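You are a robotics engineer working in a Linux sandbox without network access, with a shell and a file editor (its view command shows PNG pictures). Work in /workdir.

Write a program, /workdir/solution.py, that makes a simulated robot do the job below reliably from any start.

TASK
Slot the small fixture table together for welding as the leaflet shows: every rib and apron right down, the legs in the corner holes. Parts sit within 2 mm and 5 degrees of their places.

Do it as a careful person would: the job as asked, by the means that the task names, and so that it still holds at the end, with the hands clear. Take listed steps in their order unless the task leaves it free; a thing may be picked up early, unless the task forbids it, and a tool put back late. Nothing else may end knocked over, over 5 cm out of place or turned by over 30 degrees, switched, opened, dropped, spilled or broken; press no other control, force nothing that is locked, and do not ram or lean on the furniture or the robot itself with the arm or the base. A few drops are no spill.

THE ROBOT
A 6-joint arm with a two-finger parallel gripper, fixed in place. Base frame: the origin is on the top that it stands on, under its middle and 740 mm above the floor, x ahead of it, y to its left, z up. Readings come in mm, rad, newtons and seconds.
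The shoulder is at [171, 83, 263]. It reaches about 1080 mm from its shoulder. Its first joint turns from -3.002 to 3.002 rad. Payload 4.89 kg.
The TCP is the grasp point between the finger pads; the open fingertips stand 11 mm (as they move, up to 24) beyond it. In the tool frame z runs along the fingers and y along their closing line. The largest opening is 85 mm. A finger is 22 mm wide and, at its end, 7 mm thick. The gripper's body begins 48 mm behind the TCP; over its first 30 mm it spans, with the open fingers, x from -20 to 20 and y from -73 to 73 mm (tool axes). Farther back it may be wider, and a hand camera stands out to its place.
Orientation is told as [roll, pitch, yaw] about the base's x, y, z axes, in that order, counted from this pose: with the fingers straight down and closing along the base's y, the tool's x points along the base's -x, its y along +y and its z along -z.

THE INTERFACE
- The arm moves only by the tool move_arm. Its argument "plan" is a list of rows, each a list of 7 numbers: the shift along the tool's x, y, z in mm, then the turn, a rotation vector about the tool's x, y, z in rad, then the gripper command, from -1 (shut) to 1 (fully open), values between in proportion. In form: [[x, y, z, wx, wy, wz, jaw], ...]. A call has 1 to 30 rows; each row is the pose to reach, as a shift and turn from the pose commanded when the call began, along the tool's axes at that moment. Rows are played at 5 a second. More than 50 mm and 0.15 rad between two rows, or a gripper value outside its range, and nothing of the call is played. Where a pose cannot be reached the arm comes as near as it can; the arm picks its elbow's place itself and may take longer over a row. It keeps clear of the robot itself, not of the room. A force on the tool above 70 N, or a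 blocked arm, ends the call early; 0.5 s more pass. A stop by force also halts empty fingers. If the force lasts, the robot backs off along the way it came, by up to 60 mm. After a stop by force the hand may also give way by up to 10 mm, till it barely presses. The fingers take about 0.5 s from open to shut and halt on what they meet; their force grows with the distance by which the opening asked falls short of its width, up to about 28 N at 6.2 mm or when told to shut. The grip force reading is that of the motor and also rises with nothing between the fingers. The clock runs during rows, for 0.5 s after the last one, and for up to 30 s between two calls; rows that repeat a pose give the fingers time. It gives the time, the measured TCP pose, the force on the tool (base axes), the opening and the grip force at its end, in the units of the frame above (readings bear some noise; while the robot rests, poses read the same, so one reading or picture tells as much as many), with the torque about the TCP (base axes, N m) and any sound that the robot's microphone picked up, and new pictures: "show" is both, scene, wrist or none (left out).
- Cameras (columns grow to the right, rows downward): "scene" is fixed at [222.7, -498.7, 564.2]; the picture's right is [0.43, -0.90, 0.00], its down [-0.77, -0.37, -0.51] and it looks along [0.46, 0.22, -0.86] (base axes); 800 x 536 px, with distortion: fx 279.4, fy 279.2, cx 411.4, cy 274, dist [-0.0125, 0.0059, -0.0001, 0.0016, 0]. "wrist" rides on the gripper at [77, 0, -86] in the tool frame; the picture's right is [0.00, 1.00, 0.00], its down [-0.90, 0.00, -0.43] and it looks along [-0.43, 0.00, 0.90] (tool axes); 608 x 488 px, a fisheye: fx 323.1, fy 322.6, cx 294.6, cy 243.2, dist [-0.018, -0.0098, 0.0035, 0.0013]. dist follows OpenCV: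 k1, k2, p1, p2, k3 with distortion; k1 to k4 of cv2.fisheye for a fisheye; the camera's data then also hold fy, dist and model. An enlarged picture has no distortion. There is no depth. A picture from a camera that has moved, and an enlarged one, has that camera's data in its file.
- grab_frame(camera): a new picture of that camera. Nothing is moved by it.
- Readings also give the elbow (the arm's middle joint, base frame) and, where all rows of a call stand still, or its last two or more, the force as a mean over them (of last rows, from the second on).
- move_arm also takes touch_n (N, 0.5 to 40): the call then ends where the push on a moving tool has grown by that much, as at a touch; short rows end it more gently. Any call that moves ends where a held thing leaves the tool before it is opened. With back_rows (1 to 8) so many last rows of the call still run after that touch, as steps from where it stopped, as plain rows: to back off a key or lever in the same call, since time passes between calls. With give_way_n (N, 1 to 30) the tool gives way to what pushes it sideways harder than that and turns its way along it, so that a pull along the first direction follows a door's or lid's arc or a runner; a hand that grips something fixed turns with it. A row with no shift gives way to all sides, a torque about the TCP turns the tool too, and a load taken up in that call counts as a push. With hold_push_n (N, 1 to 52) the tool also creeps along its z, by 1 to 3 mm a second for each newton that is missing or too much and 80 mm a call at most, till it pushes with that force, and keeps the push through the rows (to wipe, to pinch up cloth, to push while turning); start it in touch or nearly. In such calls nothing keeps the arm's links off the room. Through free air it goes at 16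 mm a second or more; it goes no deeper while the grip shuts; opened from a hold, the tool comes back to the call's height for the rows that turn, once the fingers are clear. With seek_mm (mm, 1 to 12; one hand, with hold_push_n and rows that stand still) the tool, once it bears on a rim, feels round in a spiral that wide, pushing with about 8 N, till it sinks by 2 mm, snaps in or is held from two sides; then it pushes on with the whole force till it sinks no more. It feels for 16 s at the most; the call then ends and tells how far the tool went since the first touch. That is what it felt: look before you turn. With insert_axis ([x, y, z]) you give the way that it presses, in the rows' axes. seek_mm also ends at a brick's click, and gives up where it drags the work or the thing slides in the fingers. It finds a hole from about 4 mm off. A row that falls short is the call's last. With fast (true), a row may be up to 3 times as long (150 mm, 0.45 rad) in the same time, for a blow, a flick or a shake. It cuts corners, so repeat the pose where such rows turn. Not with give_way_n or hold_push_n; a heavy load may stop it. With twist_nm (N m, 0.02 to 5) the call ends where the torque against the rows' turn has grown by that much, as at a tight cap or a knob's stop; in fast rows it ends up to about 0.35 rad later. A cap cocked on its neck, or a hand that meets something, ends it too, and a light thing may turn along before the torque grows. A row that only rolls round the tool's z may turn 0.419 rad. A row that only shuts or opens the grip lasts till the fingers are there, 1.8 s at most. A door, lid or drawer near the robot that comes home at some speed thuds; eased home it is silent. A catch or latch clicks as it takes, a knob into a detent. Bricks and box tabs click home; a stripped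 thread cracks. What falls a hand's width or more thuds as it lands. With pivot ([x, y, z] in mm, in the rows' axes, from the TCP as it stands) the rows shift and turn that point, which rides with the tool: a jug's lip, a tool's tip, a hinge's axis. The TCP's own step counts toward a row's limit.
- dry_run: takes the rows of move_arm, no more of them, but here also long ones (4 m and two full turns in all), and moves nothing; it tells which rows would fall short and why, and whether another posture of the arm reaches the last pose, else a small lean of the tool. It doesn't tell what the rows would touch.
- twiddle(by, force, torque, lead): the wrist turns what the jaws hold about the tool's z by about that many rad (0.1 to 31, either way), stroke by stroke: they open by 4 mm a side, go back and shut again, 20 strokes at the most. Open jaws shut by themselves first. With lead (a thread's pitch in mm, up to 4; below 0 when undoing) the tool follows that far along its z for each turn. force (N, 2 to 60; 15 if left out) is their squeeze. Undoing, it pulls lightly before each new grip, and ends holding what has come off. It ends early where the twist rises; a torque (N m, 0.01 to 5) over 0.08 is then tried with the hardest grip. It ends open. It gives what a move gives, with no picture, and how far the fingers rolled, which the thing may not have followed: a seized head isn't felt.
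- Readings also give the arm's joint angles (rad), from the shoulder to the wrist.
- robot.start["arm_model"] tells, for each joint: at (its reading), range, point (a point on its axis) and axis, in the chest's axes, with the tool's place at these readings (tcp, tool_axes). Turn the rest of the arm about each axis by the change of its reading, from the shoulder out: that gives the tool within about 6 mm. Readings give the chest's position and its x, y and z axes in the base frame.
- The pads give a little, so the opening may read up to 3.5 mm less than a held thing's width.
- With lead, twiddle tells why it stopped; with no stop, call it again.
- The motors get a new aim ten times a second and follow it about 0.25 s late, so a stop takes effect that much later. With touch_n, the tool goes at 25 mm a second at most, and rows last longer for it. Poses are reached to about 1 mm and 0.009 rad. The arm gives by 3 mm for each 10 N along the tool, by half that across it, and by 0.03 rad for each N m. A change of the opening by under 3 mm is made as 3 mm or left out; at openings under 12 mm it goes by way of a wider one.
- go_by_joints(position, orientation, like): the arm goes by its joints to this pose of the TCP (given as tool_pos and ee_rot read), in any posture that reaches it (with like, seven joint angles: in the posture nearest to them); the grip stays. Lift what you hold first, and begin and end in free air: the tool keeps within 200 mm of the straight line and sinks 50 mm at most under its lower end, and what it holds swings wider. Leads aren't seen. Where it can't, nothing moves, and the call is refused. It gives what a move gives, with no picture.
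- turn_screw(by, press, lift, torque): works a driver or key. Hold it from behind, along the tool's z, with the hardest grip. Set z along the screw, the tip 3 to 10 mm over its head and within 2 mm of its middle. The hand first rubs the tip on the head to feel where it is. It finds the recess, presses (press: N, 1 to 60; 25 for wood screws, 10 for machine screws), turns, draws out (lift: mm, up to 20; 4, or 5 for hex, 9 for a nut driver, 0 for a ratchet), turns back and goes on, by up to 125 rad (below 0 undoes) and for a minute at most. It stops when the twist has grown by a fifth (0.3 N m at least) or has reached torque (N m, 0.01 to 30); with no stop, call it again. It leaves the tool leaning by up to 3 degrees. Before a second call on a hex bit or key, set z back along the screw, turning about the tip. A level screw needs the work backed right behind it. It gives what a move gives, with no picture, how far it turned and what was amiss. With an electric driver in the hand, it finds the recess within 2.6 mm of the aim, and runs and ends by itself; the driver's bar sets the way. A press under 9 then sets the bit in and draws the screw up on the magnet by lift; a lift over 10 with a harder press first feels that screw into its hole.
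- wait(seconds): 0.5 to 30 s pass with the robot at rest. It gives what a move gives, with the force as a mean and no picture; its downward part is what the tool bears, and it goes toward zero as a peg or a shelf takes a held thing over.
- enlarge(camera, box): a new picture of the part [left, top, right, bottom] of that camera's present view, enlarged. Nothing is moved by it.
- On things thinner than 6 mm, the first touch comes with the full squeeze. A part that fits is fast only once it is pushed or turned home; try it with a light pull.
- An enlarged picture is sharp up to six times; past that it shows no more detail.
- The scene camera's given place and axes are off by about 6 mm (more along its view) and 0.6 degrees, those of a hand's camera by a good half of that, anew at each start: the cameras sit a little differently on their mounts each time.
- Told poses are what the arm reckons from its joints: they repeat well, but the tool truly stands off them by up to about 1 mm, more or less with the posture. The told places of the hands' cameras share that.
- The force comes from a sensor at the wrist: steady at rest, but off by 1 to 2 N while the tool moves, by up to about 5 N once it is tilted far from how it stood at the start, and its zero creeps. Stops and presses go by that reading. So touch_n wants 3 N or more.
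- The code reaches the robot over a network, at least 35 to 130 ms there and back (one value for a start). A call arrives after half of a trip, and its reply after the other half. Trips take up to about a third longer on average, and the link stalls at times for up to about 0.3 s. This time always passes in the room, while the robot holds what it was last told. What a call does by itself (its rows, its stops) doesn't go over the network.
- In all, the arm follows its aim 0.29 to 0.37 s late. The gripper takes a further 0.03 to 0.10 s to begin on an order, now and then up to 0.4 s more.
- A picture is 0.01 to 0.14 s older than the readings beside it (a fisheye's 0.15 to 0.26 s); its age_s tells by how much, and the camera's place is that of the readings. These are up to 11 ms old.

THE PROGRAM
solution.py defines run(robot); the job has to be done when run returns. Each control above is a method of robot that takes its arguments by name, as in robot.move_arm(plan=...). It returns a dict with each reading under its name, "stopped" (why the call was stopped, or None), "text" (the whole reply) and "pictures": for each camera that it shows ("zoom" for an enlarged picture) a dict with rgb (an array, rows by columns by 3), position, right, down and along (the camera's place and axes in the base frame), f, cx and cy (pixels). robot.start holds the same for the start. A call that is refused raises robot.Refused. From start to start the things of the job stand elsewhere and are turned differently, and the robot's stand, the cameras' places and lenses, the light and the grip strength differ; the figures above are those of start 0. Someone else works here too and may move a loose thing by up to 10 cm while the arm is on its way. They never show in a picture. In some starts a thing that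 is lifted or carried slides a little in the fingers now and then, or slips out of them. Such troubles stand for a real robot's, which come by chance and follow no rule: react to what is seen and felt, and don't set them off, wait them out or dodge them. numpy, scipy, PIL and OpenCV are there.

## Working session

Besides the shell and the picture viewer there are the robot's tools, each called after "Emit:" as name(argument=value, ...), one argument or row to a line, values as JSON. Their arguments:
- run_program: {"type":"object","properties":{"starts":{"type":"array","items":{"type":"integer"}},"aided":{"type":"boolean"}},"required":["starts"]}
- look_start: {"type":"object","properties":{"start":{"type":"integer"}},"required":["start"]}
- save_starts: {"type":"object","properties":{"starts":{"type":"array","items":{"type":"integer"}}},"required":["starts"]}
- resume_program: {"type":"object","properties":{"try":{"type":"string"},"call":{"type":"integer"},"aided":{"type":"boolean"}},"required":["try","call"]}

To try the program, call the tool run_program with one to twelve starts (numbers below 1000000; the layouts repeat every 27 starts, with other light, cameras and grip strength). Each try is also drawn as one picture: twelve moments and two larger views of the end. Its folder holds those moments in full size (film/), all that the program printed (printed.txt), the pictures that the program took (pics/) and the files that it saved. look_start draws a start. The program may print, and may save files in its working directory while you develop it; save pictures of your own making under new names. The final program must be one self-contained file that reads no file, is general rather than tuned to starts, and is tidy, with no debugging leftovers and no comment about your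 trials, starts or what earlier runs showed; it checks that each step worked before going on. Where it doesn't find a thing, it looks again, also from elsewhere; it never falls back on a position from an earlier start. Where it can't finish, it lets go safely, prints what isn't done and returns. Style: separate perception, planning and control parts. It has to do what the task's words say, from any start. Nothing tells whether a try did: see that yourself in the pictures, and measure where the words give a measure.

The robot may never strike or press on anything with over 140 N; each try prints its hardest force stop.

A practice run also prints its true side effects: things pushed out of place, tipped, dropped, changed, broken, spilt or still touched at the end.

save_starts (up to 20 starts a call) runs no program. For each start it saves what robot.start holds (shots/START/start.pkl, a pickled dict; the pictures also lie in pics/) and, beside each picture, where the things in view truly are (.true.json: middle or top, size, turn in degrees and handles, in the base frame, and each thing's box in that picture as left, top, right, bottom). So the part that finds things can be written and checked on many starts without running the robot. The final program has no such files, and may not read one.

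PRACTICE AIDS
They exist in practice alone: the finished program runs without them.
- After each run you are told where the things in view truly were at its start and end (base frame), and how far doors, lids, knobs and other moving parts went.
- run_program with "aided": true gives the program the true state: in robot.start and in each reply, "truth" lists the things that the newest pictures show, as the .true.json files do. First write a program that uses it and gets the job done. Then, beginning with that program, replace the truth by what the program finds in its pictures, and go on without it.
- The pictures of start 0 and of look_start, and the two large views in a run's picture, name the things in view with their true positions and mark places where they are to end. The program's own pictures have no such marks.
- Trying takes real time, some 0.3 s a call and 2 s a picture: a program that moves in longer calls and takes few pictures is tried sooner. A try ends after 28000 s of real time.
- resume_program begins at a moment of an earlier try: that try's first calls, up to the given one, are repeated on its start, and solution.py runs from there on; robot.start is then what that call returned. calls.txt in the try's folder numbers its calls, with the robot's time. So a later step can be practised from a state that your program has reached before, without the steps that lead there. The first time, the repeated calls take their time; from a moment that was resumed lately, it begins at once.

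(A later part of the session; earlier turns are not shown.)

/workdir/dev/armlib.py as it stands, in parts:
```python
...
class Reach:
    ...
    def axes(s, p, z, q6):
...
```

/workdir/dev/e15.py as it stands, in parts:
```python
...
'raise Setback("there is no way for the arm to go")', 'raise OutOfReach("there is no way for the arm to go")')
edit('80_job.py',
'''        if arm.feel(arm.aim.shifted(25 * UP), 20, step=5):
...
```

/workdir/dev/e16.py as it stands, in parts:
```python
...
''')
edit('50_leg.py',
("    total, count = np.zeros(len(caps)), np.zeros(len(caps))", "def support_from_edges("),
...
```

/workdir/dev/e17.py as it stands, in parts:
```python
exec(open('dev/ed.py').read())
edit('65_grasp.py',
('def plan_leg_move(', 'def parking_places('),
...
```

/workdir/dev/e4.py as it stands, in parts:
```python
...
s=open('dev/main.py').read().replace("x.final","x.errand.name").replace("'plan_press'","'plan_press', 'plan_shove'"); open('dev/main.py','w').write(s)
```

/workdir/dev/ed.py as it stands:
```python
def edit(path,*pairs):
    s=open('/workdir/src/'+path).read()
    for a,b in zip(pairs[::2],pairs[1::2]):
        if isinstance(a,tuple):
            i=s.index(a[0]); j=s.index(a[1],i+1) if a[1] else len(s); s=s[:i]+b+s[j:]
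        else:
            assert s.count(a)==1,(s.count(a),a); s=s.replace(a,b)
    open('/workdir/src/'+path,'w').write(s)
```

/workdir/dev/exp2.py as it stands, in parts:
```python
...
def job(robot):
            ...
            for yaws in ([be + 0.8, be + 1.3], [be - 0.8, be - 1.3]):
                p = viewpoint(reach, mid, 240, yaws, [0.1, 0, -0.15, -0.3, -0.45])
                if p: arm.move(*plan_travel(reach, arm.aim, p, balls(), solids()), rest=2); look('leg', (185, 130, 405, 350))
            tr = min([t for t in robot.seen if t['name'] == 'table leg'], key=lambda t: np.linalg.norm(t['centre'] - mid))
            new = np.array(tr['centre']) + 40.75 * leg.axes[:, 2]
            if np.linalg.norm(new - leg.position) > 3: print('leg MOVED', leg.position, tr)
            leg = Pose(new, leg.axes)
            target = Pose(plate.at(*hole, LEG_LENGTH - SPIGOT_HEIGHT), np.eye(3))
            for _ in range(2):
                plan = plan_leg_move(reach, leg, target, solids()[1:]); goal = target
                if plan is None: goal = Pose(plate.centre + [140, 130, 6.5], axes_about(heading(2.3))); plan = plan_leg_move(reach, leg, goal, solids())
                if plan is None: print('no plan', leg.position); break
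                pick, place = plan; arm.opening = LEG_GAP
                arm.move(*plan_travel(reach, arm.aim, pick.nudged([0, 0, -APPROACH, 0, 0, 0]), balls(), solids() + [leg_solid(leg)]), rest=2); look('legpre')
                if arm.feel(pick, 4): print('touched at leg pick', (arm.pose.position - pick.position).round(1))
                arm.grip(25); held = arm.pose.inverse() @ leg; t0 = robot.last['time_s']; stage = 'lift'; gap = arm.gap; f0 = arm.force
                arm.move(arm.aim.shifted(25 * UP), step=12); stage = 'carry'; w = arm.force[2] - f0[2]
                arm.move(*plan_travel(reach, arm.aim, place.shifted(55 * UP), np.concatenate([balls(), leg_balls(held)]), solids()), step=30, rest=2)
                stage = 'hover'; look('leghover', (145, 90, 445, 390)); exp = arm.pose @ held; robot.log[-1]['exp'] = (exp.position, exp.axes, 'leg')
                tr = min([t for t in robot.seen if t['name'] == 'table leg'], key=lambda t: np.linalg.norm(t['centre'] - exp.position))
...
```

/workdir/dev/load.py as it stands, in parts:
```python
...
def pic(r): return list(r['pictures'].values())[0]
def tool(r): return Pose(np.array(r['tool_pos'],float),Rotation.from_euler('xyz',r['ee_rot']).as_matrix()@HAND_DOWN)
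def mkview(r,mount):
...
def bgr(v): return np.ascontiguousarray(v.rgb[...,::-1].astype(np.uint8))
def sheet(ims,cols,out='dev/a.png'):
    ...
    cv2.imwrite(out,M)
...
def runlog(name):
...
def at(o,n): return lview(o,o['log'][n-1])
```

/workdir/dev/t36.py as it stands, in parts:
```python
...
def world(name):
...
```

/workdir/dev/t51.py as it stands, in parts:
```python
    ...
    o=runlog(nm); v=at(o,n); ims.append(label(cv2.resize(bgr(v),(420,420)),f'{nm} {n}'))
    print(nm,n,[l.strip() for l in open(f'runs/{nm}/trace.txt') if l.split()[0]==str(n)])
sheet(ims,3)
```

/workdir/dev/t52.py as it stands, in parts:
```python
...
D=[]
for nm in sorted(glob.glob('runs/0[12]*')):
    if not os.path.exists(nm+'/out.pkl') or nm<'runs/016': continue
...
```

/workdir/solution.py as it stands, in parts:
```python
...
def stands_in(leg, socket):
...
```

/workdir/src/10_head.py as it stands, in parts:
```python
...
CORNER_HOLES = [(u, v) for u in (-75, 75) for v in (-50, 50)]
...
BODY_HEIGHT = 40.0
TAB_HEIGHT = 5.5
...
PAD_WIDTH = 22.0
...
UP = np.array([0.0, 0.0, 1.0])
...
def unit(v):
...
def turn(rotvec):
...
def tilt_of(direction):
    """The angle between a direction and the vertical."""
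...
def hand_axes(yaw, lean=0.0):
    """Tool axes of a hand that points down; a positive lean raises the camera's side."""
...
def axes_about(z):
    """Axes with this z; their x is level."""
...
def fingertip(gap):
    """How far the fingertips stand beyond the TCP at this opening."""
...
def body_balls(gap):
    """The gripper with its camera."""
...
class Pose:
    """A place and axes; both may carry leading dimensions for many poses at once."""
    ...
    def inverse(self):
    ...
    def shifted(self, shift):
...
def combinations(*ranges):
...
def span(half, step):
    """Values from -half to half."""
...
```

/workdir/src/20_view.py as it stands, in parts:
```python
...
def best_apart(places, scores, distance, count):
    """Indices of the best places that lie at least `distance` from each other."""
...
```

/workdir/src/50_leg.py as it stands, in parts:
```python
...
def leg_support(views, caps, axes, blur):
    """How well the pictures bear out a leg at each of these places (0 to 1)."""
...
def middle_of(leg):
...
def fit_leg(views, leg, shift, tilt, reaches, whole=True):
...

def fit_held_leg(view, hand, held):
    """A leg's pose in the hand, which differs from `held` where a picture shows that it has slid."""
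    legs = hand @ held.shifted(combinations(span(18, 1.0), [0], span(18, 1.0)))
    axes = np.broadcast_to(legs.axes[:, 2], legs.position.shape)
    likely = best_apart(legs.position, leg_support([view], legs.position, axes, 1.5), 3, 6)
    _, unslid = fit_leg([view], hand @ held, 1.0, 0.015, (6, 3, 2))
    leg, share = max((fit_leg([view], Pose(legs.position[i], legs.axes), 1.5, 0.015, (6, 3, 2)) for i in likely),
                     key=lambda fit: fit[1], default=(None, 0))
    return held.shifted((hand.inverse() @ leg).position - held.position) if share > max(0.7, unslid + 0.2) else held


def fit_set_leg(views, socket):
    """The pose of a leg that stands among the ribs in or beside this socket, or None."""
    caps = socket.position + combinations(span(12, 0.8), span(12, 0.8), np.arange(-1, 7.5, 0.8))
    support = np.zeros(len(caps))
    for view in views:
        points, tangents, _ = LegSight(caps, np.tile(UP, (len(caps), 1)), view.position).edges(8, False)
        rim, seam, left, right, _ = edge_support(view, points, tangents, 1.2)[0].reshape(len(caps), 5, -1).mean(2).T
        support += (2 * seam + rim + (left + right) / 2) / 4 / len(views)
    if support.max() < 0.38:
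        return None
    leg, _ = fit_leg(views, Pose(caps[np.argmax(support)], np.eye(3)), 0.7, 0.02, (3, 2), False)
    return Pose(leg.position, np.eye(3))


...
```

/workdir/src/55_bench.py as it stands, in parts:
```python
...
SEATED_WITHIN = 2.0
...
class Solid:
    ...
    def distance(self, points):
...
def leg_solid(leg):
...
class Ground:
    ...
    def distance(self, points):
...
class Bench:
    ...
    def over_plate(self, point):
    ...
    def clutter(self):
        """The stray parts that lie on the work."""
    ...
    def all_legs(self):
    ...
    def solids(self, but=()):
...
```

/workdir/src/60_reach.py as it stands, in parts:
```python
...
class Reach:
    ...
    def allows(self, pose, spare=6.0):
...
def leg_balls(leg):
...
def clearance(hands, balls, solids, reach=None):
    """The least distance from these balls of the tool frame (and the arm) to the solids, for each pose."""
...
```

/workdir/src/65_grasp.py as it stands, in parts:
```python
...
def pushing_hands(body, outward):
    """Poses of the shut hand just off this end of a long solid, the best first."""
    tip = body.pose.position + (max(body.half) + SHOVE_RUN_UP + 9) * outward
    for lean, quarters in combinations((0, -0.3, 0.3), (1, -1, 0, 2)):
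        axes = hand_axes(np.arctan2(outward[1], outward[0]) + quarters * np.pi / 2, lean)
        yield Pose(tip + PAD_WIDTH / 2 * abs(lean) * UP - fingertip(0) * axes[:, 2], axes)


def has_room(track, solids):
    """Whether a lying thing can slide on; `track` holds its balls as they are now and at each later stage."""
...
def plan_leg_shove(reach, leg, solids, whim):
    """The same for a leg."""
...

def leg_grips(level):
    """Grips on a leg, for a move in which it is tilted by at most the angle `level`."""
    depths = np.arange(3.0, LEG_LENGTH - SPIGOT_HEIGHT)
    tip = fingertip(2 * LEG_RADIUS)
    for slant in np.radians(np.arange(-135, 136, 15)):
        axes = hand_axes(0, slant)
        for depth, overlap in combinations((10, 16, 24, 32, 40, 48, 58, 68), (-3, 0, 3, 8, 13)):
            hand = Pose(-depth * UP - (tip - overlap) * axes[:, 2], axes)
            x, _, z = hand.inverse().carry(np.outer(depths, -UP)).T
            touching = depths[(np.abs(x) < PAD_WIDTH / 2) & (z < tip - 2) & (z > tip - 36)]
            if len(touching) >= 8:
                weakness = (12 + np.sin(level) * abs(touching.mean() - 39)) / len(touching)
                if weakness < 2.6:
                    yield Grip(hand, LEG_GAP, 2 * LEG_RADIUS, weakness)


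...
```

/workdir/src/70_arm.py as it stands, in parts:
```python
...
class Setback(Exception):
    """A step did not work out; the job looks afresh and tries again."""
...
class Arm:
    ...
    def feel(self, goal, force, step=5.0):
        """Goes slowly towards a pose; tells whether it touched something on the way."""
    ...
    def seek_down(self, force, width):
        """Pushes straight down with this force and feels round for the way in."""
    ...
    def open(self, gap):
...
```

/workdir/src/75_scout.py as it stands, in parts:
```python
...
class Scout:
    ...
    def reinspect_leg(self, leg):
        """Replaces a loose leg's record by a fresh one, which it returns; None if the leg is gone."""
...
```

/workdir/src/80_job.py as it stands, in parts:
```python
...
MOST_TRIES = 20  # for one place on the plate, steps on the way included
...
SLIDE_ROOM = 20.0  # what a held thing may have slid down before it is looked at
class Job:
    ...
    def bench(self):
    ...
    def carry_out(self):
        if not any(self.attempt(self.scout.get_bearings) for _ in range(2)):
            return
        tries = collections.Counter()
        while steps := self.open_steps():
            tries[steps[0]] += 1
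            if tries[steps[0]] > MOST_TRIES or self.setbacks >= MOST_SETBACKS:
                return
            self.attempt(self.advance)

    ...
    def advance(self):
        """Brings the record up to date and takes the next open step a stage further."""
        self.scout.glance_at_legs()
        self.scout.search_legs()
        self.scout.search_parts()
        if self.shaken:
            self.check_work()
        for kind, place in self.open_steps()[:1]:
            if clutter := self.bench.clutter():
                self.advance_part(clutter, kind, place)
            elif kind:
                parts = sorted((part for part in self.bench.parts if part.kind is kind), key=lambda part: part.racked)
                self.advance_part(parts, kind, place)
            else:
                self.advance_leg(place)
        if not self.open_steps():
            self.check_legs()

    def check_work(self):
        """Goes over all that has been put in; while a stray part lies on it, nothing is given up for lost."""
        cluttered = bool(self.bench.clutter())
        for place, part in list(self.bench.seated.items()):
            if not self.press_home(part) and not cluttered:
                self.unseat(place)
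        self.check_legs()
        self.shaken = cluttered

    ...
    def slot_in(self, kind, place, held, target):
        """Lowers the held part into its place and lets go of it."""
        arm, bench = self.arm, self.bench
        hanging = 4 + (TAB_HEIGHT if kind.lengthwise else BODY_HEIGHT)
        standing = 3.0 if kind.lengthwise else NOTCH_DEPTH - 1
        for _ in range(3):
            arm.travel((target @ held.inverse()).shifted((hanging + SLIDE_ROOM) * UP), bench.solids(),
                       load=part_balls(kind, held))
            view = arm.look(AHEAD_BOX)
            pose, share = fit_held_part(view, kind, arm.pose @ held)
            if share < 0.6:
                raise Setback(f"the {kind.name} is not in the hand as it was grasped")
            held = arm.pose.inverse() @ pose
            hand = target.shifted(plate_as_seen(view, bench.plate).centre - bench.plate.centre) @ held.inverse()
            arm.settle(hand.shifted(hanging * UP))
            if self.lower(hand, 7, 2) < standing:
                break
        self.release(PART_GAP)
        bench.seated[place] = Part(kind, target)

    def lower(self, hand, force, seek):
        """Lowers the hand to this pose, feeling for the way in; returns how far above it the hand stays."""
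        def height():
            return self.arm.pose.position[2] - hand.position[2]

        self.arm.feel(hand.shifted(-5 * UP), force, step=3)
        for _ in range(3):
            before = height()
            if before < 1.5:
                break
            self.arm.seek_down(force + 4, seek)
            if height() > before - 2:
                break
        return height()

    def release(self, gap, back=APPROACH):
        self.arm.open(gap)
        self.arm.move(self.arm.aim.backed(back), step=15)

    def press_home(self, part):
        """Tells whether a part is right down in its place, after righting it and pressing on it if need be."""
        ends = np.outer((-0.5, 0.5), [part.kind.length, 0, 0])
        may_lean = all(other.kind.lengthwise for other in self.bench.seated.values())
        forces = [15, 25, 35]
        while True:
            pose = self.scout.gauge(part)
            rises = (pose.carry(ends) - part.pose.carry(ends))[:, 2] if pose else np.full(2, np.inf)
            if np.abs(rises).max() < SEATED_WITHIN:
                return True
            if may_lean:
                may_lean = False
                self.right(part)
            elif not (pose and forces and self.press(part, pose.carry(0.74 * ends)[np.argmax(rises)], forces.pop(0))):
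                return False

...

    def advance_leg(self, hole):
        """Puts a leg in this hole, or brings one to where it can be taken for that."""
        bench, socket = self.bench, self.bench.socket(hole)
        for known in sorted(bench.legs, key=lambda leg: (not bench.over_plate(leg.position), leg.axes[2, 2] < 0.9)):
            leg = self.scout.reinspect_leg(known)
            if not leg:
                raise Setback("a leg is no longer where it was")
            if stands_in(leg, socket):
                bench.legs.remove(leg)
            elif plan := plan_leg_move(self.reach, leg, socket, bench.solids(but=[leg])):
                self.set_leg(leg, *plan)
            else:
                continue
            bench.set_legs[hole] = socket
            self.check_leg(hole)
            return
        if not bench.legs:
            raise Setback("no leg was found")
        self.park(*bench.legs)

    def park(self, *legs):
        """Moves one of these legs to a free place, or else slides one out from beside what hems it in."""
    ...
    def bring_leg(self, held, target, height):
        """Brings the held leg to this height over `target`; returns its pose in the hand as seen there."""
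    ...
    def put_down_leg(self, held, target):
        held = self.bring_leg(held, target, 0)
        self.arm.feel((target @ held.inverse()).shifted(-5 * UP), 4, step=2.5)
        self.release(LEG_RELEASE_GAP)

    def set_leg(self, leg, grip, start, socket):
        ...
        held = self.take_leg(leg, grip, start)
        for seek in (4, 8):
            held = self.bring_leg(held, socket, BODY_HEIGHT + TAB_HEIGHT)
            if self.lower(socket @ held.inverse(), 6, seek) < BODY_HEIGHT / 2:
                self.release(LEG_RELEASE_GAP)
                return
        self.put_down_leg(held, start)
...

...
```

```bash
cd /workdir && cat > dev/e18.py <<'EOF'
exec(open('dev/ed.py').read())
edit('50_leg.py',
('def fit_held_leg(', 'def fit_set_leg('),
'''def fit_held_leg(view, hand, held):
    """A leg's pose in the hand, which differs from `held` where a picture shows that it has slid or pivoted."""
    def refined(guess):
        leg, share = fit_leg([view], guess, 1.5, 0.03, (6, 3, 2))
        leg = hand.inverse() @ leg
        slide = (leg.position - held.position) * [1, 0, 1]
        pivot = np.arcsin(np.cross(held.axes[:, 2], leg.axes[:, 2])[1])
        return (Pose(held.position + slide, turn([0, pivot, 0]) @ held.axes),
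                share - 0.002 * np.linalg.norm(slide) - 0.3 * abs(pivot))

    changes = combinations(span(24, 1.2), [0], span(24, 1.2), [0], span(0.27, 0.045), [0])
    legs = hand @ Pose(held.position + changes[:, :3], turn(changes[:, 3:]) @ held.axes)
    support = leg_support([view], legs.position, legs.axes[..., 2], 1.5) * (1 - 0.3 * np.abs(changes[:, 4]))
    fits = [refined(legs[i]) for i in best_apart(changes * np.repeat([1, 40], 3), support, 4, 8)]
    _, unmoved = fit_leg([view], hand @ held, 1.0, 0.015, (6, 3, 2))
    return max([(held, max(0.6, unmoved + 0.18)), *fits], key=lambda fit: fit[1])[0]


''')
edit('80_job.py',
('    def lower(self', '    def release(self'),
'''    def set_down(self, hand, force):
        """Lowers the hand till what it holds touches down, at this pose or somewhat below it."""
        if not self.arm.feel(hand.shifted(-5 * UP), force, step=3):
            self.arm.feel(hand.shifted(-SLIDE_ROOM * UP), force, step=2.5)

    def lower(self, hand, force, seeks):
        """Lowers the hand to this pose, feeling this widely for the way in; returns how far above it the hand stays."""
        def height():
            return self.arm.pose.position[2] - hand.position[2]

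        self.set_down(hand, force)
        for seek in seeks:
            before = np.inf
            while 1.5 < height() < before - 2:
                before = height()
                self.arm.seek_down(force + 4, seek)
        return height()

''',
'self.lower(hand, 7, 2)', 'self.lower(hand, 7, (2,))',
'''        self.arm.feel((target @ held.inverse()).shifted(-5 * UP), 4, step=2.5)
''', '''        self.set_down(target @ held.inverse(), 4)
''',
'''        for seek in (4, 8):
            held = self.bring_leg(held, socket, BODY_HEIGHT + TAB_HEIGHT)
            if self.lower(socket @ held.inverse(), 6, seek) < BODY_HEIGHT / 2:
''', '''        for _ in range(2):
            held = self.bring_leg(held, socket, BODY_HEIGHT + TAB_HEIGHT)
            if self.lower(socket @ held.inverse(), 6, (4, 9)) < BODY_HEIGHT / 2:
''',
'''        """Goes over all that has been put in; while a stray part lies on it, nothing is given up for lost."""
        cluttered = bool(self.bench.clutter())
        for place, part in list(self.bench.seated.items()):
            if not self.press_home(part) and not cluttered:
''','''        """Goes over all that has been put in; nothing is given up for lost while a stray part or a leg hides it."""
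        cluttered = bool(self.bench.clutter())
        hidden = cluttered or any(self.bench.over_plate(middle_of(leg)) for leg in self.bench.all_legs())
        for place, part in list(self.bench.seated.items()):
            if not self.press_home(part) and not hidden:
''',
'''            if np.abs(rises).max() < SEATED_WITHIN:
''','''            if rises.max() < SEATED_WITHIN and (rises.min() > -SEATED_WITHIN or not may_lean):
''')
EOF
python dev/e18.py; cat > dev/t53.py <<'EOF'
exec(open('dev/load.py').read())
D=pickle.load(open('dev/held.pkl','rb'))
for nm,n,v,H,held,c,tilt in D:
    h=fit_held_leg(v,H,held); e0=middle_of(H@held)-c; e1=middle_of(H@h)-c
    if h is not held or np.linalg.norm(e0)>3 or tilt>2:
        print(nm,n,'tilt',tilt,'nom',e0.round(),'| new',e1.round(),'%.0f'%np.degrees(tilt_of((H@h).axes[:,2])),'USE'*int(h is not held))
EOF
python dev/t53.py
cat > dev/t54.py <<'EOF'
__name__='x'; exec(open('dev/t36.py').read())
o,R,B=world('021_start125'); B.legs=[]; B.parts=[]
L=Pose(np.array([261.8,-753.6,15.4]),axes_about(unit([-1,-.09,0.])))
for f in B.fixtures[3:6]: print(f.pose.position.round(),np.round(f.half))
print(plan_leg_shove(R,L,B.solids(),lambda:0.))
body=leg_solid(L); balls=leg_balls(L); S=B.solids()
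for end in (-1,1):
    outward=end*L.axes[:,2]
    for length in (20,55):
        way=np.outer(np.linspace(0,-length,12),unit(outward*[1,1,0])); track=balls+np.pad(way,((0,0),(0,1)))[:,None]
        room=np.array([(s.distance(track[...,:3]+UP)-track[...,3]).min(1) for s in S]); print(end,length,has_room(track,S),[(i,room[i,0].round(1),room[i].min().round(1)) for i in range(len(S)) if room[i].min()<1])
    for hand in list(pushing_hands(body,outward))[:6]:
        print('  ',hand.position.round(),R.allows(hand),[(i,clearance(hand,body_balls(0.),[s]).round(1)) for i,s in enumerate([*S,body]) if clearance(hand,body_balls(0.),[s])<2])
ims=[bgr(at(o,n)) for n in (790,792)]; sheet(ims,2)
EOF
python dev/t54.py
```

```text
018_start105 423 tilt 1 nom [ 0. -1.  3.] | new [ 0. -0. -0.] 0 USE
018_start105 501 tilt 1 nom [ 0.  0. -2.] | new [ 0. -3.  0.] 2 USE
018_start106 678 tilt 0 nom [-1.  1.  3.] | new [-1.  1.  3.] 0 
019_start103 376 tilt 0 nom [ 1.  1. -1.] | new [1. 2. 1.] 1 USE
019_start103 603 tilt 0 nom [ 0. -0. -1.] | new [-0.  2.  1.] 1 USE
019_start107 583 tilt 1 nom [ 1.  1. -1.] | new [0. 3. 1.] 1 USE
019_start108 450 tilt 1 nom [-0. -1.  3.] | new [-0.  1.  1.] 1 USE
019_start111 669 tilt 4 nom [ 1. -1. -1.] | new [ 1. -1. -1.] 0 
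020_start112 760 tilt 0 nom [-1.  0. -0.] | new [-1.  1.  0.] 0 USE
020_start113 400 tilt 3 nom [ 1. -1.  1.] | new [ 0. -1. -1.] 4 USE
020_start114 702 tilt 1 nom [ 1.  1. -3.] | new [-0. -1.  0.] 2 USE
020_start114 749 tilt 0 nom [-1.  1. -2.] | new [-1.  2.  1.] 1 USE
020_start116 351 tilt 1 nom [-1.  0. 20.] | new [-1.  1.  1.] 3 USE
020_start117 522 tilt 0 nom [-1. -1. -1.] | new [-1.  0.  1.] 1 USE
020_start118 716 tilt 13 nom [-2.  7. 18.] | new [-1. -3. -1.] 13 USE
021_start125 680 tilt 7 nom [-1.  3.  2.] | new [ 0. -1. -0.] 5 USE
[ 300. -710.    2.] [65. 68.  2.]
[ 300. -770.   11.] [ 5. 68. 11.]
[ 300. -650.   11.] [ 5. 68. 11.]
Shove(hand=Pose(position=array([ 244.8684, -755.1238,   39.8396]), axes=array([[ 0.996 ,  0.0896,  0.    ],
       [ 0.0896, -0.996 ,  0.    ],
       [ 0.    ,  0.    , -1.    ]])), shift=array([79.678,  7.171, -0.   ]))
-1 20 False [(3, np.float64(-1.1), np.float64(-1.1)), (4, np.float64(-2.0), np.float64(-3.8))]
-1 55 False [(3, np.float64(-1.1), np.float64(-1.1)), (4, np.float64(-2.0), np.float64(-5.8))]
   [ 360. -745.   40.] False []
   [ 360. -745.   40.] True []
   [ 360. -745.   40.] True []
   [ 360. -745.   40.] True []
   [ 361. -752.   42.] False []
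   [ 359. -738.   42.] True []
1 20 True [(3, np.float64(-1.1), np.float64(-1.1)), (4, np.float64(-2.0), np.float64(-2.0))]
1 55 True [(3, np.float64(-1.1), np.float64(-1.1)), (4, np.float64(-2.0), np.float64(-2.0))]
   [ 245. -755.   40.] True [(4, np.float64(-1.7))]
   [ 245. -755.   40.] False [(4, np.float64(-1.7))]
   [ 245. -755.   40.] True [(4, np.float64(1.9))]
   [ 245. -755.   40.] True [(4, np.float64(1.9))]
   [ 244. -748.   42.] True [(4, np.float64(-0.0))]
   [ 246. -762.   42.] False [(4, np.float64(-2.2))]
```

```bash
cd /workdir && cat > dev/e19.py <<'EOF'
exec(open('dev/ed.py').read())
edit('65_grasp.py',
'''    for lean, quarters in combinations((0, -0.3, 0.3), (1, -1, 0, 2)):
        axes = hand_axes(np.arctan2(outward[1], outward[0]) + quarters * np.pi / 2, lean)
        yield Pose(tip + PAD_WIDTH / 2 * abs(lean) * UP - fingertip(0) * axes[:, 2], axes)
''','''    for lean, aside, quarters in combinations((0, -0.3, 0.3), (0, -5, 5), (1, -1, 0, 2)):
        axes = hand_axes(np.arctan2(outward[1], outward[0]) + quarters * np.pi / 2, lean)
        shift = aside * np.cross(UP, outward) + PAD_WIDTH / 2 * abs(lean) * UP
        yield Pose(tip + shift - fingertip(0) * axes[:, 2], axes)
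''')
EOF
python dev/e19.py; cat > dev/t55.py <<'EOF'
exec(open('dev/load.py').read())
import re
for nm in sorted(glob.glob('runs/0[12]*')):
    if not os.path.exists(nm+'/trace.txt') or nm<'runs/013': continue
    tr=open(nm+'/trace.txt').read().splitlines(); S=[int(l.split()[0]) for l in tr if 'slipped' in l and 'SETBACK' in l]
    if not S: continue
    o=runlog(nm[5:]); inj=[int(l.split()[0]) for l in tr if 'DROP' in l]; P=o['plate'][0]
    for n in S:
        e=o['log'][n-1]; tag=e['tag']; nat=not any(0<=n-k<=1 for k in inj)
        if 'leg' not in tag.split('/')[-1] and 'set_leg' not in tag and not nat: continue
        if 'leg' not in tag:
            print(nm[5:],n,'NATURAL part',tag.split('/')[-1],np.round(e['reading']['tool_pos']-P)); continue
        before={tuple(t['centre']) for x in o['log'][:n-1] for t in x.get('truth') or [] if 'leg' in t['name']}
        new=[(t['centre'],t.get('tilt')) for x in o['log'][n+1:n+14] for t in x.get('truth') or [] if 'leg' in t['name'] and min(np.linalg.norm(np.subtract(b,t['centre'])) for b in before)>4]
        print(nm[5:],n,'NATURAL' if nat else '',np.round(e['reading']['tool_pos']-P*[1,1,0]),'->',new and (np.round(new[-1][0]-P*[1,1,0]),new[-1][1]))
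EOF
python dev/t55.py
```

```text
013_start32 117 NATURAL part slot_in [-74. -33.  73.]
013_start45 119 NATURAL part slot_in [ 60. -55. 103.]
013_start45 192 NATURAL part slot_in [  1. 308. 103.]
013_start45 222 NATURAL part slot_in [ -2.  57. 107.]
014_start27 295  [  92. -260.  132.] -> (array([ 106., -319.,   52.]), 0)
014_start27 415  [-41.  73. 181.] -> (array([-105.,  159.,   13.]), 90)
014_start37 350  [ 167. -334.  165.] -> []
014_start38 253 NATURAL part slot_in [  4. 251. 103.]
016_start34 129 NATURAL part take_part [ -43. -251.   58.]
016_start34 155 NATURAL part take_part [ -44. -251.   57.]
016_start34 180 NATURAL part take_part [ -44. -252.   56.]
016_start35 316  [  49. -263.  138.] -> (array([  28., -327.,   15.]), 90)
017_start31 348  [ 119. -152.  142.] -> []
017_start31 405  [106.  44. 142.] -> (array([ 235.,  -67., -727.]), 90)
017_start31 772  [-50. -74. 142.] -> (array([ -4., -71.,  40.]), 44)
017_start38 308 NATURAL [  58. -274.  106.] -> []
017_start41 104 NATURAL part lay_down [180. 212. 109.]
017_start41 133 NATURAL part lay_down [215. 310.  22.]
018_start101 323  [   9. -143.  127.] -> (array([  49., -192.,   41.]), 0)
018_start101 372  [ 102. -141.  115.] -> (array([  89., -176.,   12.]), 90)
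018_start102 224 NATURAL part move_part [ -1. 344.  61.]
018_start102 322  [  95. -231.  112.] -> (array([ 154., -293.,   12.]), 90)
018_start102 390  [-50. -75. 143.] -> (array([-54., -71.,  40.]), 44)
018_start103 185 NATURAL part slot_in [ 68. -34. 102.]
018_start104 227  [ 101. -157.  142.] -> (array([ 116., -179.,   41.]), 0)
018_start104 273  [ 102. -216.  173.] -> (array([ 110., -233.,   46.]), 0)
018_start104 361  [ 125. -138.  164.] -> []
018_start105 251  [  24. -156.  120.] -> (array([  29., -196.,   13.]), 90)
018_start105 299  [ 129. -140.   98.] -> (array([ 137., -154.,   13.]), 90)
018_start105 348  [103. -62. 158.] -> []
018_start105 451 NATURAL [141. 176.  54.] -> (array([137., 161.,  13.]), 90)
018_start106 282  [ 49. -75. 146.] -> (array([ -21., -183.,   41.]), 180)
018_start107 404  [146. 119.  84.] -> (array([163.,  77.,  13.]), 90)
019_start100 221 NATURAL part move_part [  2. 362.  71.]
019_start100 296  [ 53. -87. 145.] -> (array([  64., -196.,   13.]), 90)
019_start100 339  [ 159. -194.  170.] -> (array([ 171., -207.,   41.]), 0)
019_start103 238  [  80. -206.  109.] -> (array([  47., -231.,   13.]), 90)
019_start103 283  [  94. -114.  142.] -> (array([ 110., -118.,   13.]), 90)
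019_start103 328  [ 108. -207.  111.] -> (array([ 188., -269.,   12.]), 90)
019_start103 399 NATURAL [ -36. -116.  143.] -> (array([ -56., -209.,   13.]), 90)
019_start103 555 NATURAL [109.  61. 153.] -> (array([139.,  27.,  13.]), 90)
019_start106 282  [ 49. -76. 144.] -> (array([  62., -118.,   47.]), 0)
019_start107 294  [-38. -89. 146.] -> (array([-166., -111.,   12.]), 90)
019_start107 345  [-50. -70. 144.] -> (array([-70., -89.,  58.]), 90)
019_start107 449  [ -7.  52. 102.] -> (array([-59.,  18.,  43.]), 36)
019_start108 57  [152.  24.  85.] -> (array([107.,  24.,  12.]), 90)
019_start109 57  [106. -70.  66.] -> (array([  99., -182.,   13.]), 90)
019_start109 367  [  32. -205.  119.] -> (array([  23., -346.,   15.]), 90)
019_start109 547 NATURAL [  31. -336.   58.] -> []
019_start109 596 NATURAL [  36. -334.   57.] -> []
019_start109 696 NATURAL [  -6. -375.   62.] -> []
019_start109 785 NATURAL [  46. -343.   55.] -> []
019_start109 835 NATURAL [  17. -337.   58.] -> []
019_start110 280  [  86. -238.  111.] -> (array([  97., -285.,   52.]), 0)
019_start110 324  [ 123. -238.  129.] -> (array([ 151., -299.,   41.]), 0)
019_start111 295  [ 118. -223.  110.] -> (array([ 154., -182.,   13.]), 90)
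019_start111 346  [-51. -69. 148.] -> (array([ -35., -120.,   47.]), 0)
019_start111 396  [-51. -75. 145.] -> (array([-43., -71.,  40.]), 44)
020_start109 57  [107. -71.  62.] -> (array([ 102., -171.,   13.]), 90)
020_start109 277  [ 55. -91. 141.] -> (array([  65., -136.,   41.]), 0)
020_start109 344  [-50. -76. 143.] -> (array([-57., -79.,  43.]), 36)
020_start112 60 NATURAL [153. 136.  86.] -> (array([165.,  75.,  13.]), 90)
020_start112 329  [ -26. -139.  142.] -> (array([  85., -193.,   12.]), 90)
020_start112 384  [ -11. -138.  141.] -> (array([ -32., -209.,   12.]), 90)
020_start112 460  [  83. -108.  124.] -> (array([  76., -188.,   13.]), 90)
020_start112 606 NATURAL [ 20. 124. 142.] -> (array([ 52., 144.,  41.]), 0)
020_start113 226  [ 50. -75. 144.] -> (array([  54., -143.,   16.]), 96)
020_start113 272  [ 100. -121.  140.] -> (array([ 116., -135.,   41.]), 0)
020_start113 318  [121. -53.  97.] -> (array([157., -40.,  13.]), 90)
020_start114 303  [ 48. -70. 144.] -> (array([ 41., -67.,  42.]), 29)
020_start114 379  [ 45. -73. 137.] -> []
020_start114 525  [ 97. -83. 142.] -> (array([ 179., -178.,   13.]), 90)
020_start115 296  [   6. -147.  125.] -> (array([  49., -212.,   41.]), 0)
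020_start115 373  [112. -31. 113.] -> (array([128., -54.,  41.]), 0)
020_start115 423  [ 50. -51. 177.] -> (array([  42., -146.,   16.]), 95)
020_start116 249  [ 100. -333.  144.] -> []
020_start116 299  [  55. -112.  142.] -> (array([  59., -146.,   41.]), 0)
020_start116 378  [-41. -91. 146.] -> (array([ -64., -158.,   13.]), 90)
020_start117 368  [ 152. -296.  106.] -> (array([ 182., -358.,   41.]), 0)
020_start118 173 NATURAL part slot_in [ -1. 169.  96.]
020_start118 277 NATURAL part slot_in [  1. 264. 110.]
020_start118 318 NATURAL part take_part [ -2. 255.  71.]
020_start118 366 NATURAL part slot_in [ -2. 106. 110.]
020_start118 597  [134. -94.  99.] -> (array([157., -89.,  13.]), 90)
020_start118 644  [109. -47. 140.] -> (array([121., -39.,  41.]), 0)
020_start119 229  [ 52. -82. 141.] -> (array([ 40., -33.,  45.]), 145)
020_start119 376  [ 125. -165.   99.] -> (array([ 156., -202.,   41.]), 0)
020_start119 455  [ 42. -60. 140.] -> (array([ 53., -33.,  45.]), 148)
020_start120 57  [152. 136.  86.] -> (array([100., 128.,  12.]), 90)
020_start120 263 NATURAL [101. 138.  50.] -> []
020_start120 308  [130. 177.  69.] -> (array([  -4., -158., -727.]), 90)
020_start120 565  [  96. -191.  176.] -> (array([ 122., -162.,   41.]), 0)
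021_start113 54 NATURAL part slot_in [  24. -269.   73.]
021_start113 296  [  79. -137.  143.] -> (array([  99., -175.,   41.]), 0)
021_start113 413  [ 168. -275.   62.] -> (array([ 172., -261.,   13.]), 90)
021_start118 296  [ 40. -53. 177.] -> (array([ 690.,   -0., -727.]), 90)
021_start118 437  [-51. -70. 143.] -> (array([-115.,   34.,   13.]), 90)
021_start119 282  [ 114. -154.  175.] -> (array([ 145., -189.,   41.]), 0)
021_start121 537  [  99. -197.  139.] -> (array([ 118., -244.,   52.]), 0)
021_start122 231  [  53. -176.  130.] -> (array([ 131., -130.,   13.]), 90)
021_start122 318  [  56. -207.   98.] -> (array([  64., -321.,   13.]), 90)
021_start122 389  [ 35. -82. 182.] -> (array([ 686., -326., -727.]), 90)
021_start123 238 NATURAL part lay_on_edge [126. 203.  71.]
021_start123 461  [136. 155.  74.] -> (array([122., 191.,  13.]), 90)
021_start124 256  [  87. -237.  112.] -> (array([  99., -297.,   52.]), 0)
021_start124 356  [ 50.  75. 142.] -> (array([43., 19., 40.]), 44)
021_start124 443  [ 42.  54. 141.] -> (array([53., 69., 40.]), 44)
021_start125 113 NATURAL part slot_in [ -52. -254.   72.]
021_start125 320  [  85. -161.  124.] -> (array([ 136., -150.,   13.]), 90)
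021_start125 391  [-37. -83. 142.] -> (array([ -28., -348.,   15.]), 90)
021_start125 474  [-49. -69. 144.] -> (array([ -15., -188.,   13.]), 90)
```

```bash
cd /workdir && cat > dev/e20.py <<'EOF'
exec(open('dev/ed.py').read())
edit('80_job.py',
'''            tries[steps[0]] += 1
            if tries[steps[0]] > MOST_TRIES or''','''            tries[len(steps)] += 1
            if tries[len(steps)] > MOST_TRIES or''',
'''                self.advance_leg(place)
''','''                self.advance_leg()
''',
('    def advance_leg(', '            leg = self.scout.reinspect_leg(known)'),
'''    def advance_leg(self):
        """Puts a leg in a hole, or brings one to where it can be taken for that.

        The nearest leg goes to the farthest hole, so that it need not be carried high over other legs.
        """
        bench = self.bench
        if not bench.legs:
            raise Setback("no leg was found")
        source = np.mean([leg.position for leg in bench.legs], 0)
        hole = max((hole for hole in CORNER_HOLES if hole not in bench.set_legs),
                   key=lambda hole: np.linalg.norm(bench.plate.at(*hole) - source))
        socket = bench.socket(hole)
        for known in sorted(bench.legs, key=lambda leg: (not bench.over_plate(leg.position), leg.axes[2, 2] < 0.9,
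                                                         np.linalg.norm(leg.position - socket.position))):
''',
'''        if not bench.legs:
            raise Setback("no leg was found")
        self.park(*bench.legs)
''','''        self.park(*bench.legs)
''')
EOF
python dev/e20.py; sed -n '/    def advance_leg/,/    def park/p' src/80_job.py
```

```text
    def advance_leg(self):
        """Puts a leg in a hole, or brings one to where it can be taken for that.

        The nearest leg goes to the farthest hole, so that it need not be carried high over other legs.
        """
        bench = self.bench
        if not bench.legs:
            raise Setback("no leg was found")
        source = np.mean([leg.position for leg in bench.legs], 0)
        hole = max((hole for hole in CORNER_HOLES if hole not in bench.set_legs),
                   key=lambda hole: np.linalg.norm(bench.plate.at(*hole) - source))
        socket = bench.socket(hole)
        for known in sorted(bench.legs, key=lambda leg: (not bench.over_plate(leg.position), leg.axes[2, 2] < 0.9,
                                                         np.linalg.norm(leg.position - socket.position))):
            leg = self.scout.reinspect_leg(known)
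            if not leg:
                raise Setback("a leg is no longer where it was")
            if stands_in(leg, socket):
                bench.legs.remove(leg)
            elif plan := plan_leg_move(self.reach, leg, socket, bench.solids(but=[leg])):
                self.set_leg(leg, *plan)
            else:
                continue
            bench.set_legs[hole] = socket
            self.check_leg(hole)
            return
        self.park(*bench.legs)

    def park(self, *legs):
```

```bash
cd /workdir && cat > dev/e21.py <<'EOF'
exec(open('dev/ed.py').read())
edit('80_job.py',
('    def advance_leg(', '            if stands_in(leg, socket):'),
'''    def advance_leg(self):
        """Puts a leg in a hole, or brings one to where it can be taken for that."""
        bench = self.bench
        if not bench.legs:
            raise Setback("no leg was found")
        for known in legs_in_turn(bench):
            leg = self.scout.reinspect_leg(known)
            if not leg:
                raise Setback("a leg is no longer where it was")
            hole = choose_hole(bench, leg)
            socket = bench.socket(hole)
''')
edit('65_grasp.py',
'''def leg_grips(level):''',
'''def legs_in_turn(bench):
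    """The loose legs in the order to take them: those on the work, then the standing ones, the nearest first."""
    return sorted(bench.legs, key=lambda leg: (not bench.over_plate(leg.position), leg.axes[2, 2] < 0.9,
                                               np.linalg.norm(leg.position - bench.plate.centre)))


def choose_hole(bench, leg):
    """The nearest free hole for a leg on the work; else the farthest, so that no later leg has to pass over it."""
    holes = sorted((hole for hole in CORNER_HOLES if hole not in bench.set_legs),
                   key=lambda hole: np.linalg.norm(bench.plate.at(*hole) - leg.position))
    return holes[0 if bench.over_plate(leg.position) else -1]


def leg_grips(level):''')
EOF
python dev/e21.py; cat src/*.py > solution.py; python -c "import solution"; awk 'length>120' solution.py | head
```

```text
(no output)
```

Emit:
run_program(
  starts=[204,221,222,225,231,234],
)

```text
start 204: the program ran to its end; ended at 5 s after 5 calls; force stops 0; side effects: none; picture: runs/022_start204/film.png
truly, at the start (base frame, mm): long rib middle [304.0, -860.0, 27.0], turned 90.0 degrees; long apron middle [268.0, -860.0, 27.0], turned 90.0 degrees; long apron middle [232.0, -860.0, 27.0], turned 90.0 degrees; long rib middle [196.0, -860.0, 27.0], turned 90.0 degrees; cross rib middle [280.0, -332.0, 27.0], turned -180.0 degrees; end apron middle [280.0, -296.0, 27.0], turned -180.0 degrees; cross rib middle [280.0, -260.0, 27.0], turned -180.0 degrees; cross rib middle [280.0, -224.0, 27.0], turned -180.0 degrees; end apron middle [280.0, -188.0, 27.0], turned -180.0 degrees; table leg middle [453.0, -941.0, 12.0], turned -90.0 degrees; table leg middle [456.0, -876.0, 12.0], turned -90.0 degrees; table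 leg middle [464.0, -750.0, 41.0], turned -105.0 degrees; table leg middle [381.0, -742.0, 41.0], turned 125.0 degrees; fixture table leaflet middle [-55.0, -571.0, 133.0], turned 88.0 degrees
truly, at the end (base frame, mm): long rib middle [304.0, -860.0, 27.0], turned 90.0 degrees; long apron middle [268.0, -860.0, 27.0], turned 90.0 degrees; long apron middle [232.0, -860.0, 27.0], turned 90.0 degrees; long rib middle [196.0, -860.0, 27.0], turned 90.0 degrees; cross rib middle [280.0, -332.0, 27.0], turned -180.0 degrees; end apron middle [280.0, -296.0, 27.0], turned -180.0 degrees; cross rib middle [280.0, -260.0, 27.0], turned -180.0 degrees; cross rib middle [280.0, -224.0, 27.0], turned -180.0 degrees; end apron middle [280.0, -188.0, 27.0], turned -180.0 degrees; table leg middle [453.0, -941.0, 12.0], turned -90.0 degrees; table leg middle [456.0, -876.0, 12.0], turned -90.0 degrees; table leg middle [464.0, -750.0, 41.0], turned -105.0 degrees; table leg middle [381.0, -742.0, 41.0], turned 125.0 degrees; fixture table leaflet middle [-55.0, -571.0, 133.0], turned 88.0 degrees
Setback: the arm fell short of a pose.
Setback: the arm fell short of a pose.
Not done: long rib at (0, -25), long rib at (0, 25), long apron at (0, -75), long apron at (0, 75), cross rib at (0, 0), cross rib at (-50, 0), cross rib at (50, 0), end apron at (-100, 0), end apron at (100, 0), leg at (-75, -50), leg at (-75, 50), leg at (75, -50), leg at (75, 50).

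start 221: the program ran to its end; ended at 837 s after 331 calls; force stops 0; side effects: none; picture: runs/022_start221/film.png
truly, at the start (base frame, mm): long rib middle [354.0, -760.0, 27.0], turned 90.0 degrees; long apron middle [318.0, -760.0, 27.0], turned 90.0 degrees; long apron middle [282.0, -760.0, 27.0], turned 90.0 degrees; long rib middle [246.0, -760.0, 27.0], turned 90.0 degrees; cross rib middle [330.0, -232.0, 27.0], turned 180.0 degrees; end apron middle [330.0, -196.0, 27.0], turned 180.0 degrees; cross rib middle [330.0, -160.0, 27.0], turned 180.0 degrees; cross rib middle [330.0, -124.0, 27.0], turned 180.0 degrees; end apron middle [330.0, -88.0, 27.0], turned 180.0 degrees; table leg middle [501.0, -846.0, 12.0], turned 91.0 degrees; table leg middle [502.0, -772.0, 41.0], turned -93.0 degrees; table leg middle [494.0, -629.0, 41.0], turned 2.0 degrees; table leg middle [468.0, -497.0, 41.0], turned 28.0 degrees
truly, at the end (base frame, mm): long rib middle [355.0, -450.0, 23.0], turned 90.0 degrees; long apron middle [405.0, -450.0, 23.0], turned 90.0 degrees; long apron middle [255.0, -450.0, 23.0], turned 90.0 degrees; long rib middle [305.0, -450.0, 23.0], turned 90.0 degrees; cross rib middle [330.0, -400.0, 23.0], turned -180.0 degrees; end apron middle [330.0, -350.0, 23.0], turned 180.0 degrees; cross rib middle [330.0, -500.0, 23.0], turned 0.0 degrees; cross rib middle [330.0, -450.0, 23.0], turned 0.0 degrees; end apron middle [330.0, -550.0, 23.0], turned 0.0 degrees; table leg middle [380.0, -525.0, 41.0], turned -14.0 degrees; table leg middle [280.0, -525.0, 41.0], turned -108.0 degrees; table leg middle [380.0, -375.0, 41.0], turned 3.0 degrees; table leg middle [280.0, -375.0, 41.0], turned 13.0 degrees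; fixture table leaflet middle [9.0, -523.0, 133.0], turned 85.0 degrees
The table is slotted together.

start 222: the program ran to its end; ended at 992 s after 388 calls; force stops 0; side effects: none; picture: runs/022_start222/film.png
truly, at the start (base frame, mm): long rib middle [354.0, -810.0, 27.0], turned 90.0 degrees; long apron middle [318.0, -810.0, 27.0], turned 90.0 degrees; long apron middle [282.0, -810.0, 27.0], turned 90.0 degrees; long rib middle [246.0, -810.0, 27.0], turned 90.0 degrees; cross rib middle [330.0, -282.0, 27.0], turned -180.0 degrees; end apron middle [330.0, -246.0, 27.0], turned -180.0 degrees; cross rib middle [330.0, -210.0, 27.0], turned -180.0 degrees; cross rib middle [330.0, -174.0, 27.0], turned -180.0 degrees; end apron middle [330.0, -138.0, 27.0], turned -180.0 degrees; table leg middle [417.0, -952.0, 12.0], turned 174.0 degrees; table leg middle [472.0, -828.0, 41.0], turned 72.0 degrees; table leg middle [488.0, -592.0, 41.0], turned 89.0 degrees; table leg middle [484.0, -648.0, 41.0], turned 165.0 degrees; fixture table leaflet middle [5.0, -485.0, 133.0], turned 89.0 degrees
truly, at the end (base frame, mm): long rib middle [355.0, -500.0, 23.0], turned 90.0 degrees; long apron middle [405.0, -500.0, 23.0], turned 90.0 degrees; long apron middle [255.0, -500.0, 23.0], turned 90.0 degrees; long rib middle [305.0, -500.0, 23.0], turned 90.0 degrees; cross rib middle [330.0, -450.0, 23.0], turned -180.0 degrees; end apron middle [330.0, -400.0, 23.0], turned 180.0 degrees; cross rib middle [330.0, -550.0, 23.0], turned -180.0 degrees; cross rib middle [330.0, -500.0, 23.0], turned 0.0 degrees; end apron middle [330.0, -600.0, 23.0], turned 0.0 degrees; table leg middle [380.0, -575.0, 41.0], turned -133.0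 degrees; table leg middle [280.0, -575.0, 41.0], turned 62.0 degrees; table leg middle [280.0, -425.0, 41.0], turned 82.0 degrees; table leg middle [380.0, -425.0, 41.0], turned 165.0 degrees; fixture table leaflet middle [5.0, -485.0, 133.0], turned 89.0 degrees
Setback: the held thing slipped in or out of the fingers.
The table is slotted together.

start 225: the program ran to its end; ended at 1017 s after 416 calls; force stops 0; side effects: none; picture: runs/022_start225/film.png
truly, at the start (base frame, mm): long rib middle [354.0, -810.0, 27.0], turned 90.0 degrees; long apron middle [318.0, -810.0, 27.0], turned 90.0 degrees; long apron middle [282.0, -810.0, 27.0], turned 90.0 degrees; long rib middle [246.0, -810.0, 27.0], turned 90.0 degrees; cross rib middle [330.0, -282.0, 27.0], turned -180.0 degrees; end apron middle [330.0, -246.0, 27.0], turned -180.0 degrees; cross rib middle [330.0, -210.0, 27.0], turned -180.0 degrees; cross rib middle [330.0, -174.0, 27.0], turned -180.0 degrees; end apron middle [330.0, -138.0, 27.0], turned -180.0 degrees; table leg middle [464.0, -952.0, 12.0], turned 13.0 degrees; table leg middle [519.0, -875.0, 41.0], turned -167.0 degrees; table leg middle [516.0, -754.0, 41.0], turned 46.0 degrees; table leg middle [417.0, -667.0, 41.0], turned -129.0 degrees; fixture table leaflet middle [-12.0, -457.0, 133.0], turned 96.0 degrees
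truly, at the end (base frame, mm): long rib middle [355.0, -500.0, 23.0], turned 90.0 degrees; long apron middle [405.0, -500.0, 23.0], turned 90.0 degrees; long apron middle [255.0, -500.0, 23.0], turned 90.0 degrees; long rib middle [305.0, -500.0, 23.0], turned 90.0 degrees; cross rib middle [330.0, -450.0, 23.0], turned 180.0 degrees; end apron middle [330.0, -400.0, 23.0], turned -180.0 degrees; cross rib middle [330.0, -550.0, 23.0], turned 180.0 degrees; cross rib middle [330.0, -500.0, 23.0], turned 0.0 degrees; end apron middle [330.0, -600.0, 23.0], turned 0.0 degrees; table leg middle [380.0, -575.0, 41.0], turned 106.0 degrees; table leg middle [280.0, -575.0, 41.0], turned 178.0 degrees; table leg middle [380.0, -425.0, 41.0], turned 46.0 degrees; table leg middle [280.0, -425.0, 41.0], turned -136.0 degrees; fixture table leaflet middle [-12.0, -457.0, 133.0], turned 96.0 degrees
Setback: the held thing slipped in or out of the fingers.
The table is slotted together.

start 231: the program ran to its end; ended at 1530 s after 574 calls; force stops 1, the hardest at 70 N; side effects: none; picture: runs/022_start231/film.png
truly, at the start (base frame, mm): long rib middle [304.0, -860.0, 27.0], turned 90.0 degrees; long apron middle [268.0, -860.0, 27.0], turned 90.0 degrees; long apron middle [232.0, -860.0, 27.0], turned 90.0 degrees; long rib middle [196.0, -860.0, 27.0], turned 90.0 degrees; cross rib middle [280.0, -332.0, 27.0], turned -180.0 degrees; end apron middle [280.0, -296.0, 27.0], turned -180.0 degrees; cross rib middle [280.0, -260.0, 27.0], turned -180.0 degrees; cross rib middle [280.0, -224.0, 27.0], turned -180.0 degrees; end apron middle [280.0, -188.0, 27.0], turned -180.0 degrees; table leg middle [453.0, -941.0, 12.0], turned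 -90.0 degrees; table leg middle [456.0, -876.0, 12.0], turned -90.0 degrees; table leg middle [464.0, -750.0, 41.0], turned -105.0 degrees; table leg middle [381.0, -742.0, 41.0], turned 125.0 degrees; fixture table leaflet middle [-55.0, -571.0, 133.0], turned 88.0 degrees
truly, at the end (base frame, mm): long rib middle [305.0, -550.0, 23.0], turned 90.0 degrees; long apron middle [355.0, -550.0, 23.0], turned 90.0 degrees; long apron middle [205.0, -550.0, 23.0], turned 90.0 degrees; long rib middle [255.0, -550.0, 23.0], turned 90.0 degrees; cross rib middle [280.0, -600.0, 23.0], turned -180.0 degrees; end apron middle [280.0, -450.0, 23.0], turned -180.0 degrees; cross rib middle [280.0, -500.0, 23.0], turned 0.0 degrees; cross rib middle [280.0, -550.0, 23.0], turned 0.0 degrees; end apron middle [280.0, -650.0, 23.0], turned 0.0 degrees; table leg middle [330.0, -625.0, 41.0], turned 37.0 degrees; table leg middle [230.0, -625.0, 41.0], turned -148.0 degrees; table leg middle [330.0, -475.0, 41.0], turned -112.0 degrees; table leg middle [230.0, -475.0, 41.0], turned 116.0 degrees; fixture table leaflet middle [-55.0, -571.0, 133.0], turned 88.0 degrees
Setback: the held thing slipped in or out of the fingers.
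Setback: the fingers did not close on the thing.
Setback: the cross rib is not in the hand as it was grasped.
Setback: the arm fell short of a pose.
The table is slotted together.

start 234: the program ran to its end; ended at 1134 s after 448 calls; force stops 0; side effects: none; picture: runs/022_start234/film.png
truly, at the start (base frame, mm): long rib middle [354.0, -810.0, 27.0], turned 90.0 degrees; long apron middle [318.0, -810.0, 27.0], turned 90.0 degrees; long apron middle [282.0, -810.0, 27.0], turned 90.0 degrees; long rib middle [246.0, -810.0, 27.0], turned 90.0 degrees; cross rib middle [330.0, -282.0, 27.0], turned 180.0 degrees; end apron middle [330.0, -246.0, 27.0], turned 180.0 degrees; cross rib middle [330.0, -210.0, 27.0], turned 180.0 degrees; cross rib middle [330.0, -174.0, 27.0], turned 180.0 degrees; end apron middle [330.0, -138.0, 27.0], turned 180.0 degrees; table leg middle [499.0, -863.0, 12.0], turned -92.0 degrees; table leg middle [389.0, -795.0, 41.0], turned 174.0 degrees; table leg middle [487.0, -660.0, 41.0], turned 28.0 degrees; table leg middle [460.0, -567.0, 41.0], turned 78.0 degrees; fixture table leaflet middle [-12.0, -489.0, 133.0], turned 101.0 degrees
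truly, at the end (base frame, mm): long rib middle [355.0, -500.0, 23.0], turned 90.0 degrees; long apron middle [405.0, -500.0, 23.0], turned 90.0 degrees; long apron middle [255.0, -500.0, 23.0], turned 90.0 degrees; long rib middle [305.0, -500.0, 23.0], turned 90.0 degrees; cross rib middle [330.0, -450.0, 23.0], turned -180.0 degrees; end apron middle [330.0, -400.0, 23.0], turned -180.0 degrees; cross rib middle [330.0, -550.0, 23.0], turned 180.0 degrees; cross rib middle [330.0, -500.0, 23.0], turned 0.0 degrees; end apron middle [330.0, -600.0, 23.0], turned 0.0 degrees; table leg middle [380.0, -575.0, 41.0], turned -152.0 degrees; table leg middle [280.0, -575.0, 41.0], turned 88.0 degrees; table leg middle [380.0, -425.0, 41.0], turned 28.0 degrees; table leg middle [280.0, -425.0, 41.0], turned 63.0 degrees; fixture table leaflet middle [-12.0, -489.0, 133.0], turned 101.0 degrees
Setback: a cross rib is not down in its place.
The table is slotted together.
```

```bash
cd /workdir && cat runs/022_start204/calls.txt | cut -c1-400; ls runs/022_start204 runs/022_start204/pics; grep -n -i -E "force on|reach|left the" runs/022_start231/calls.txt | head; sed -n 1,3p runs/022_start231/calls.txt | cut -c1-300
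```

```text
1 1.1 s move_arm
2 2.1 s move_arm
3 3.3 s move_arm
4 4.2 s move_arm
5 5.4 s move_arm
runs/022_start204:
calls.txt
film
film.png
pics
printed.txt
solution.py

runs/022_start204/pics:
000_scene.json
000_scene.png
000_wrist.json
000_wrist.png
1 3.2 s move_arm
2 4.6 s move_arm
3 4.7 s grab_frame
```

Emit:
save_starts(
  starts=[204],
)

```text
shots/204: start.pkl, pics/000_scene.true.json, pics/000_wrist.true.json
```

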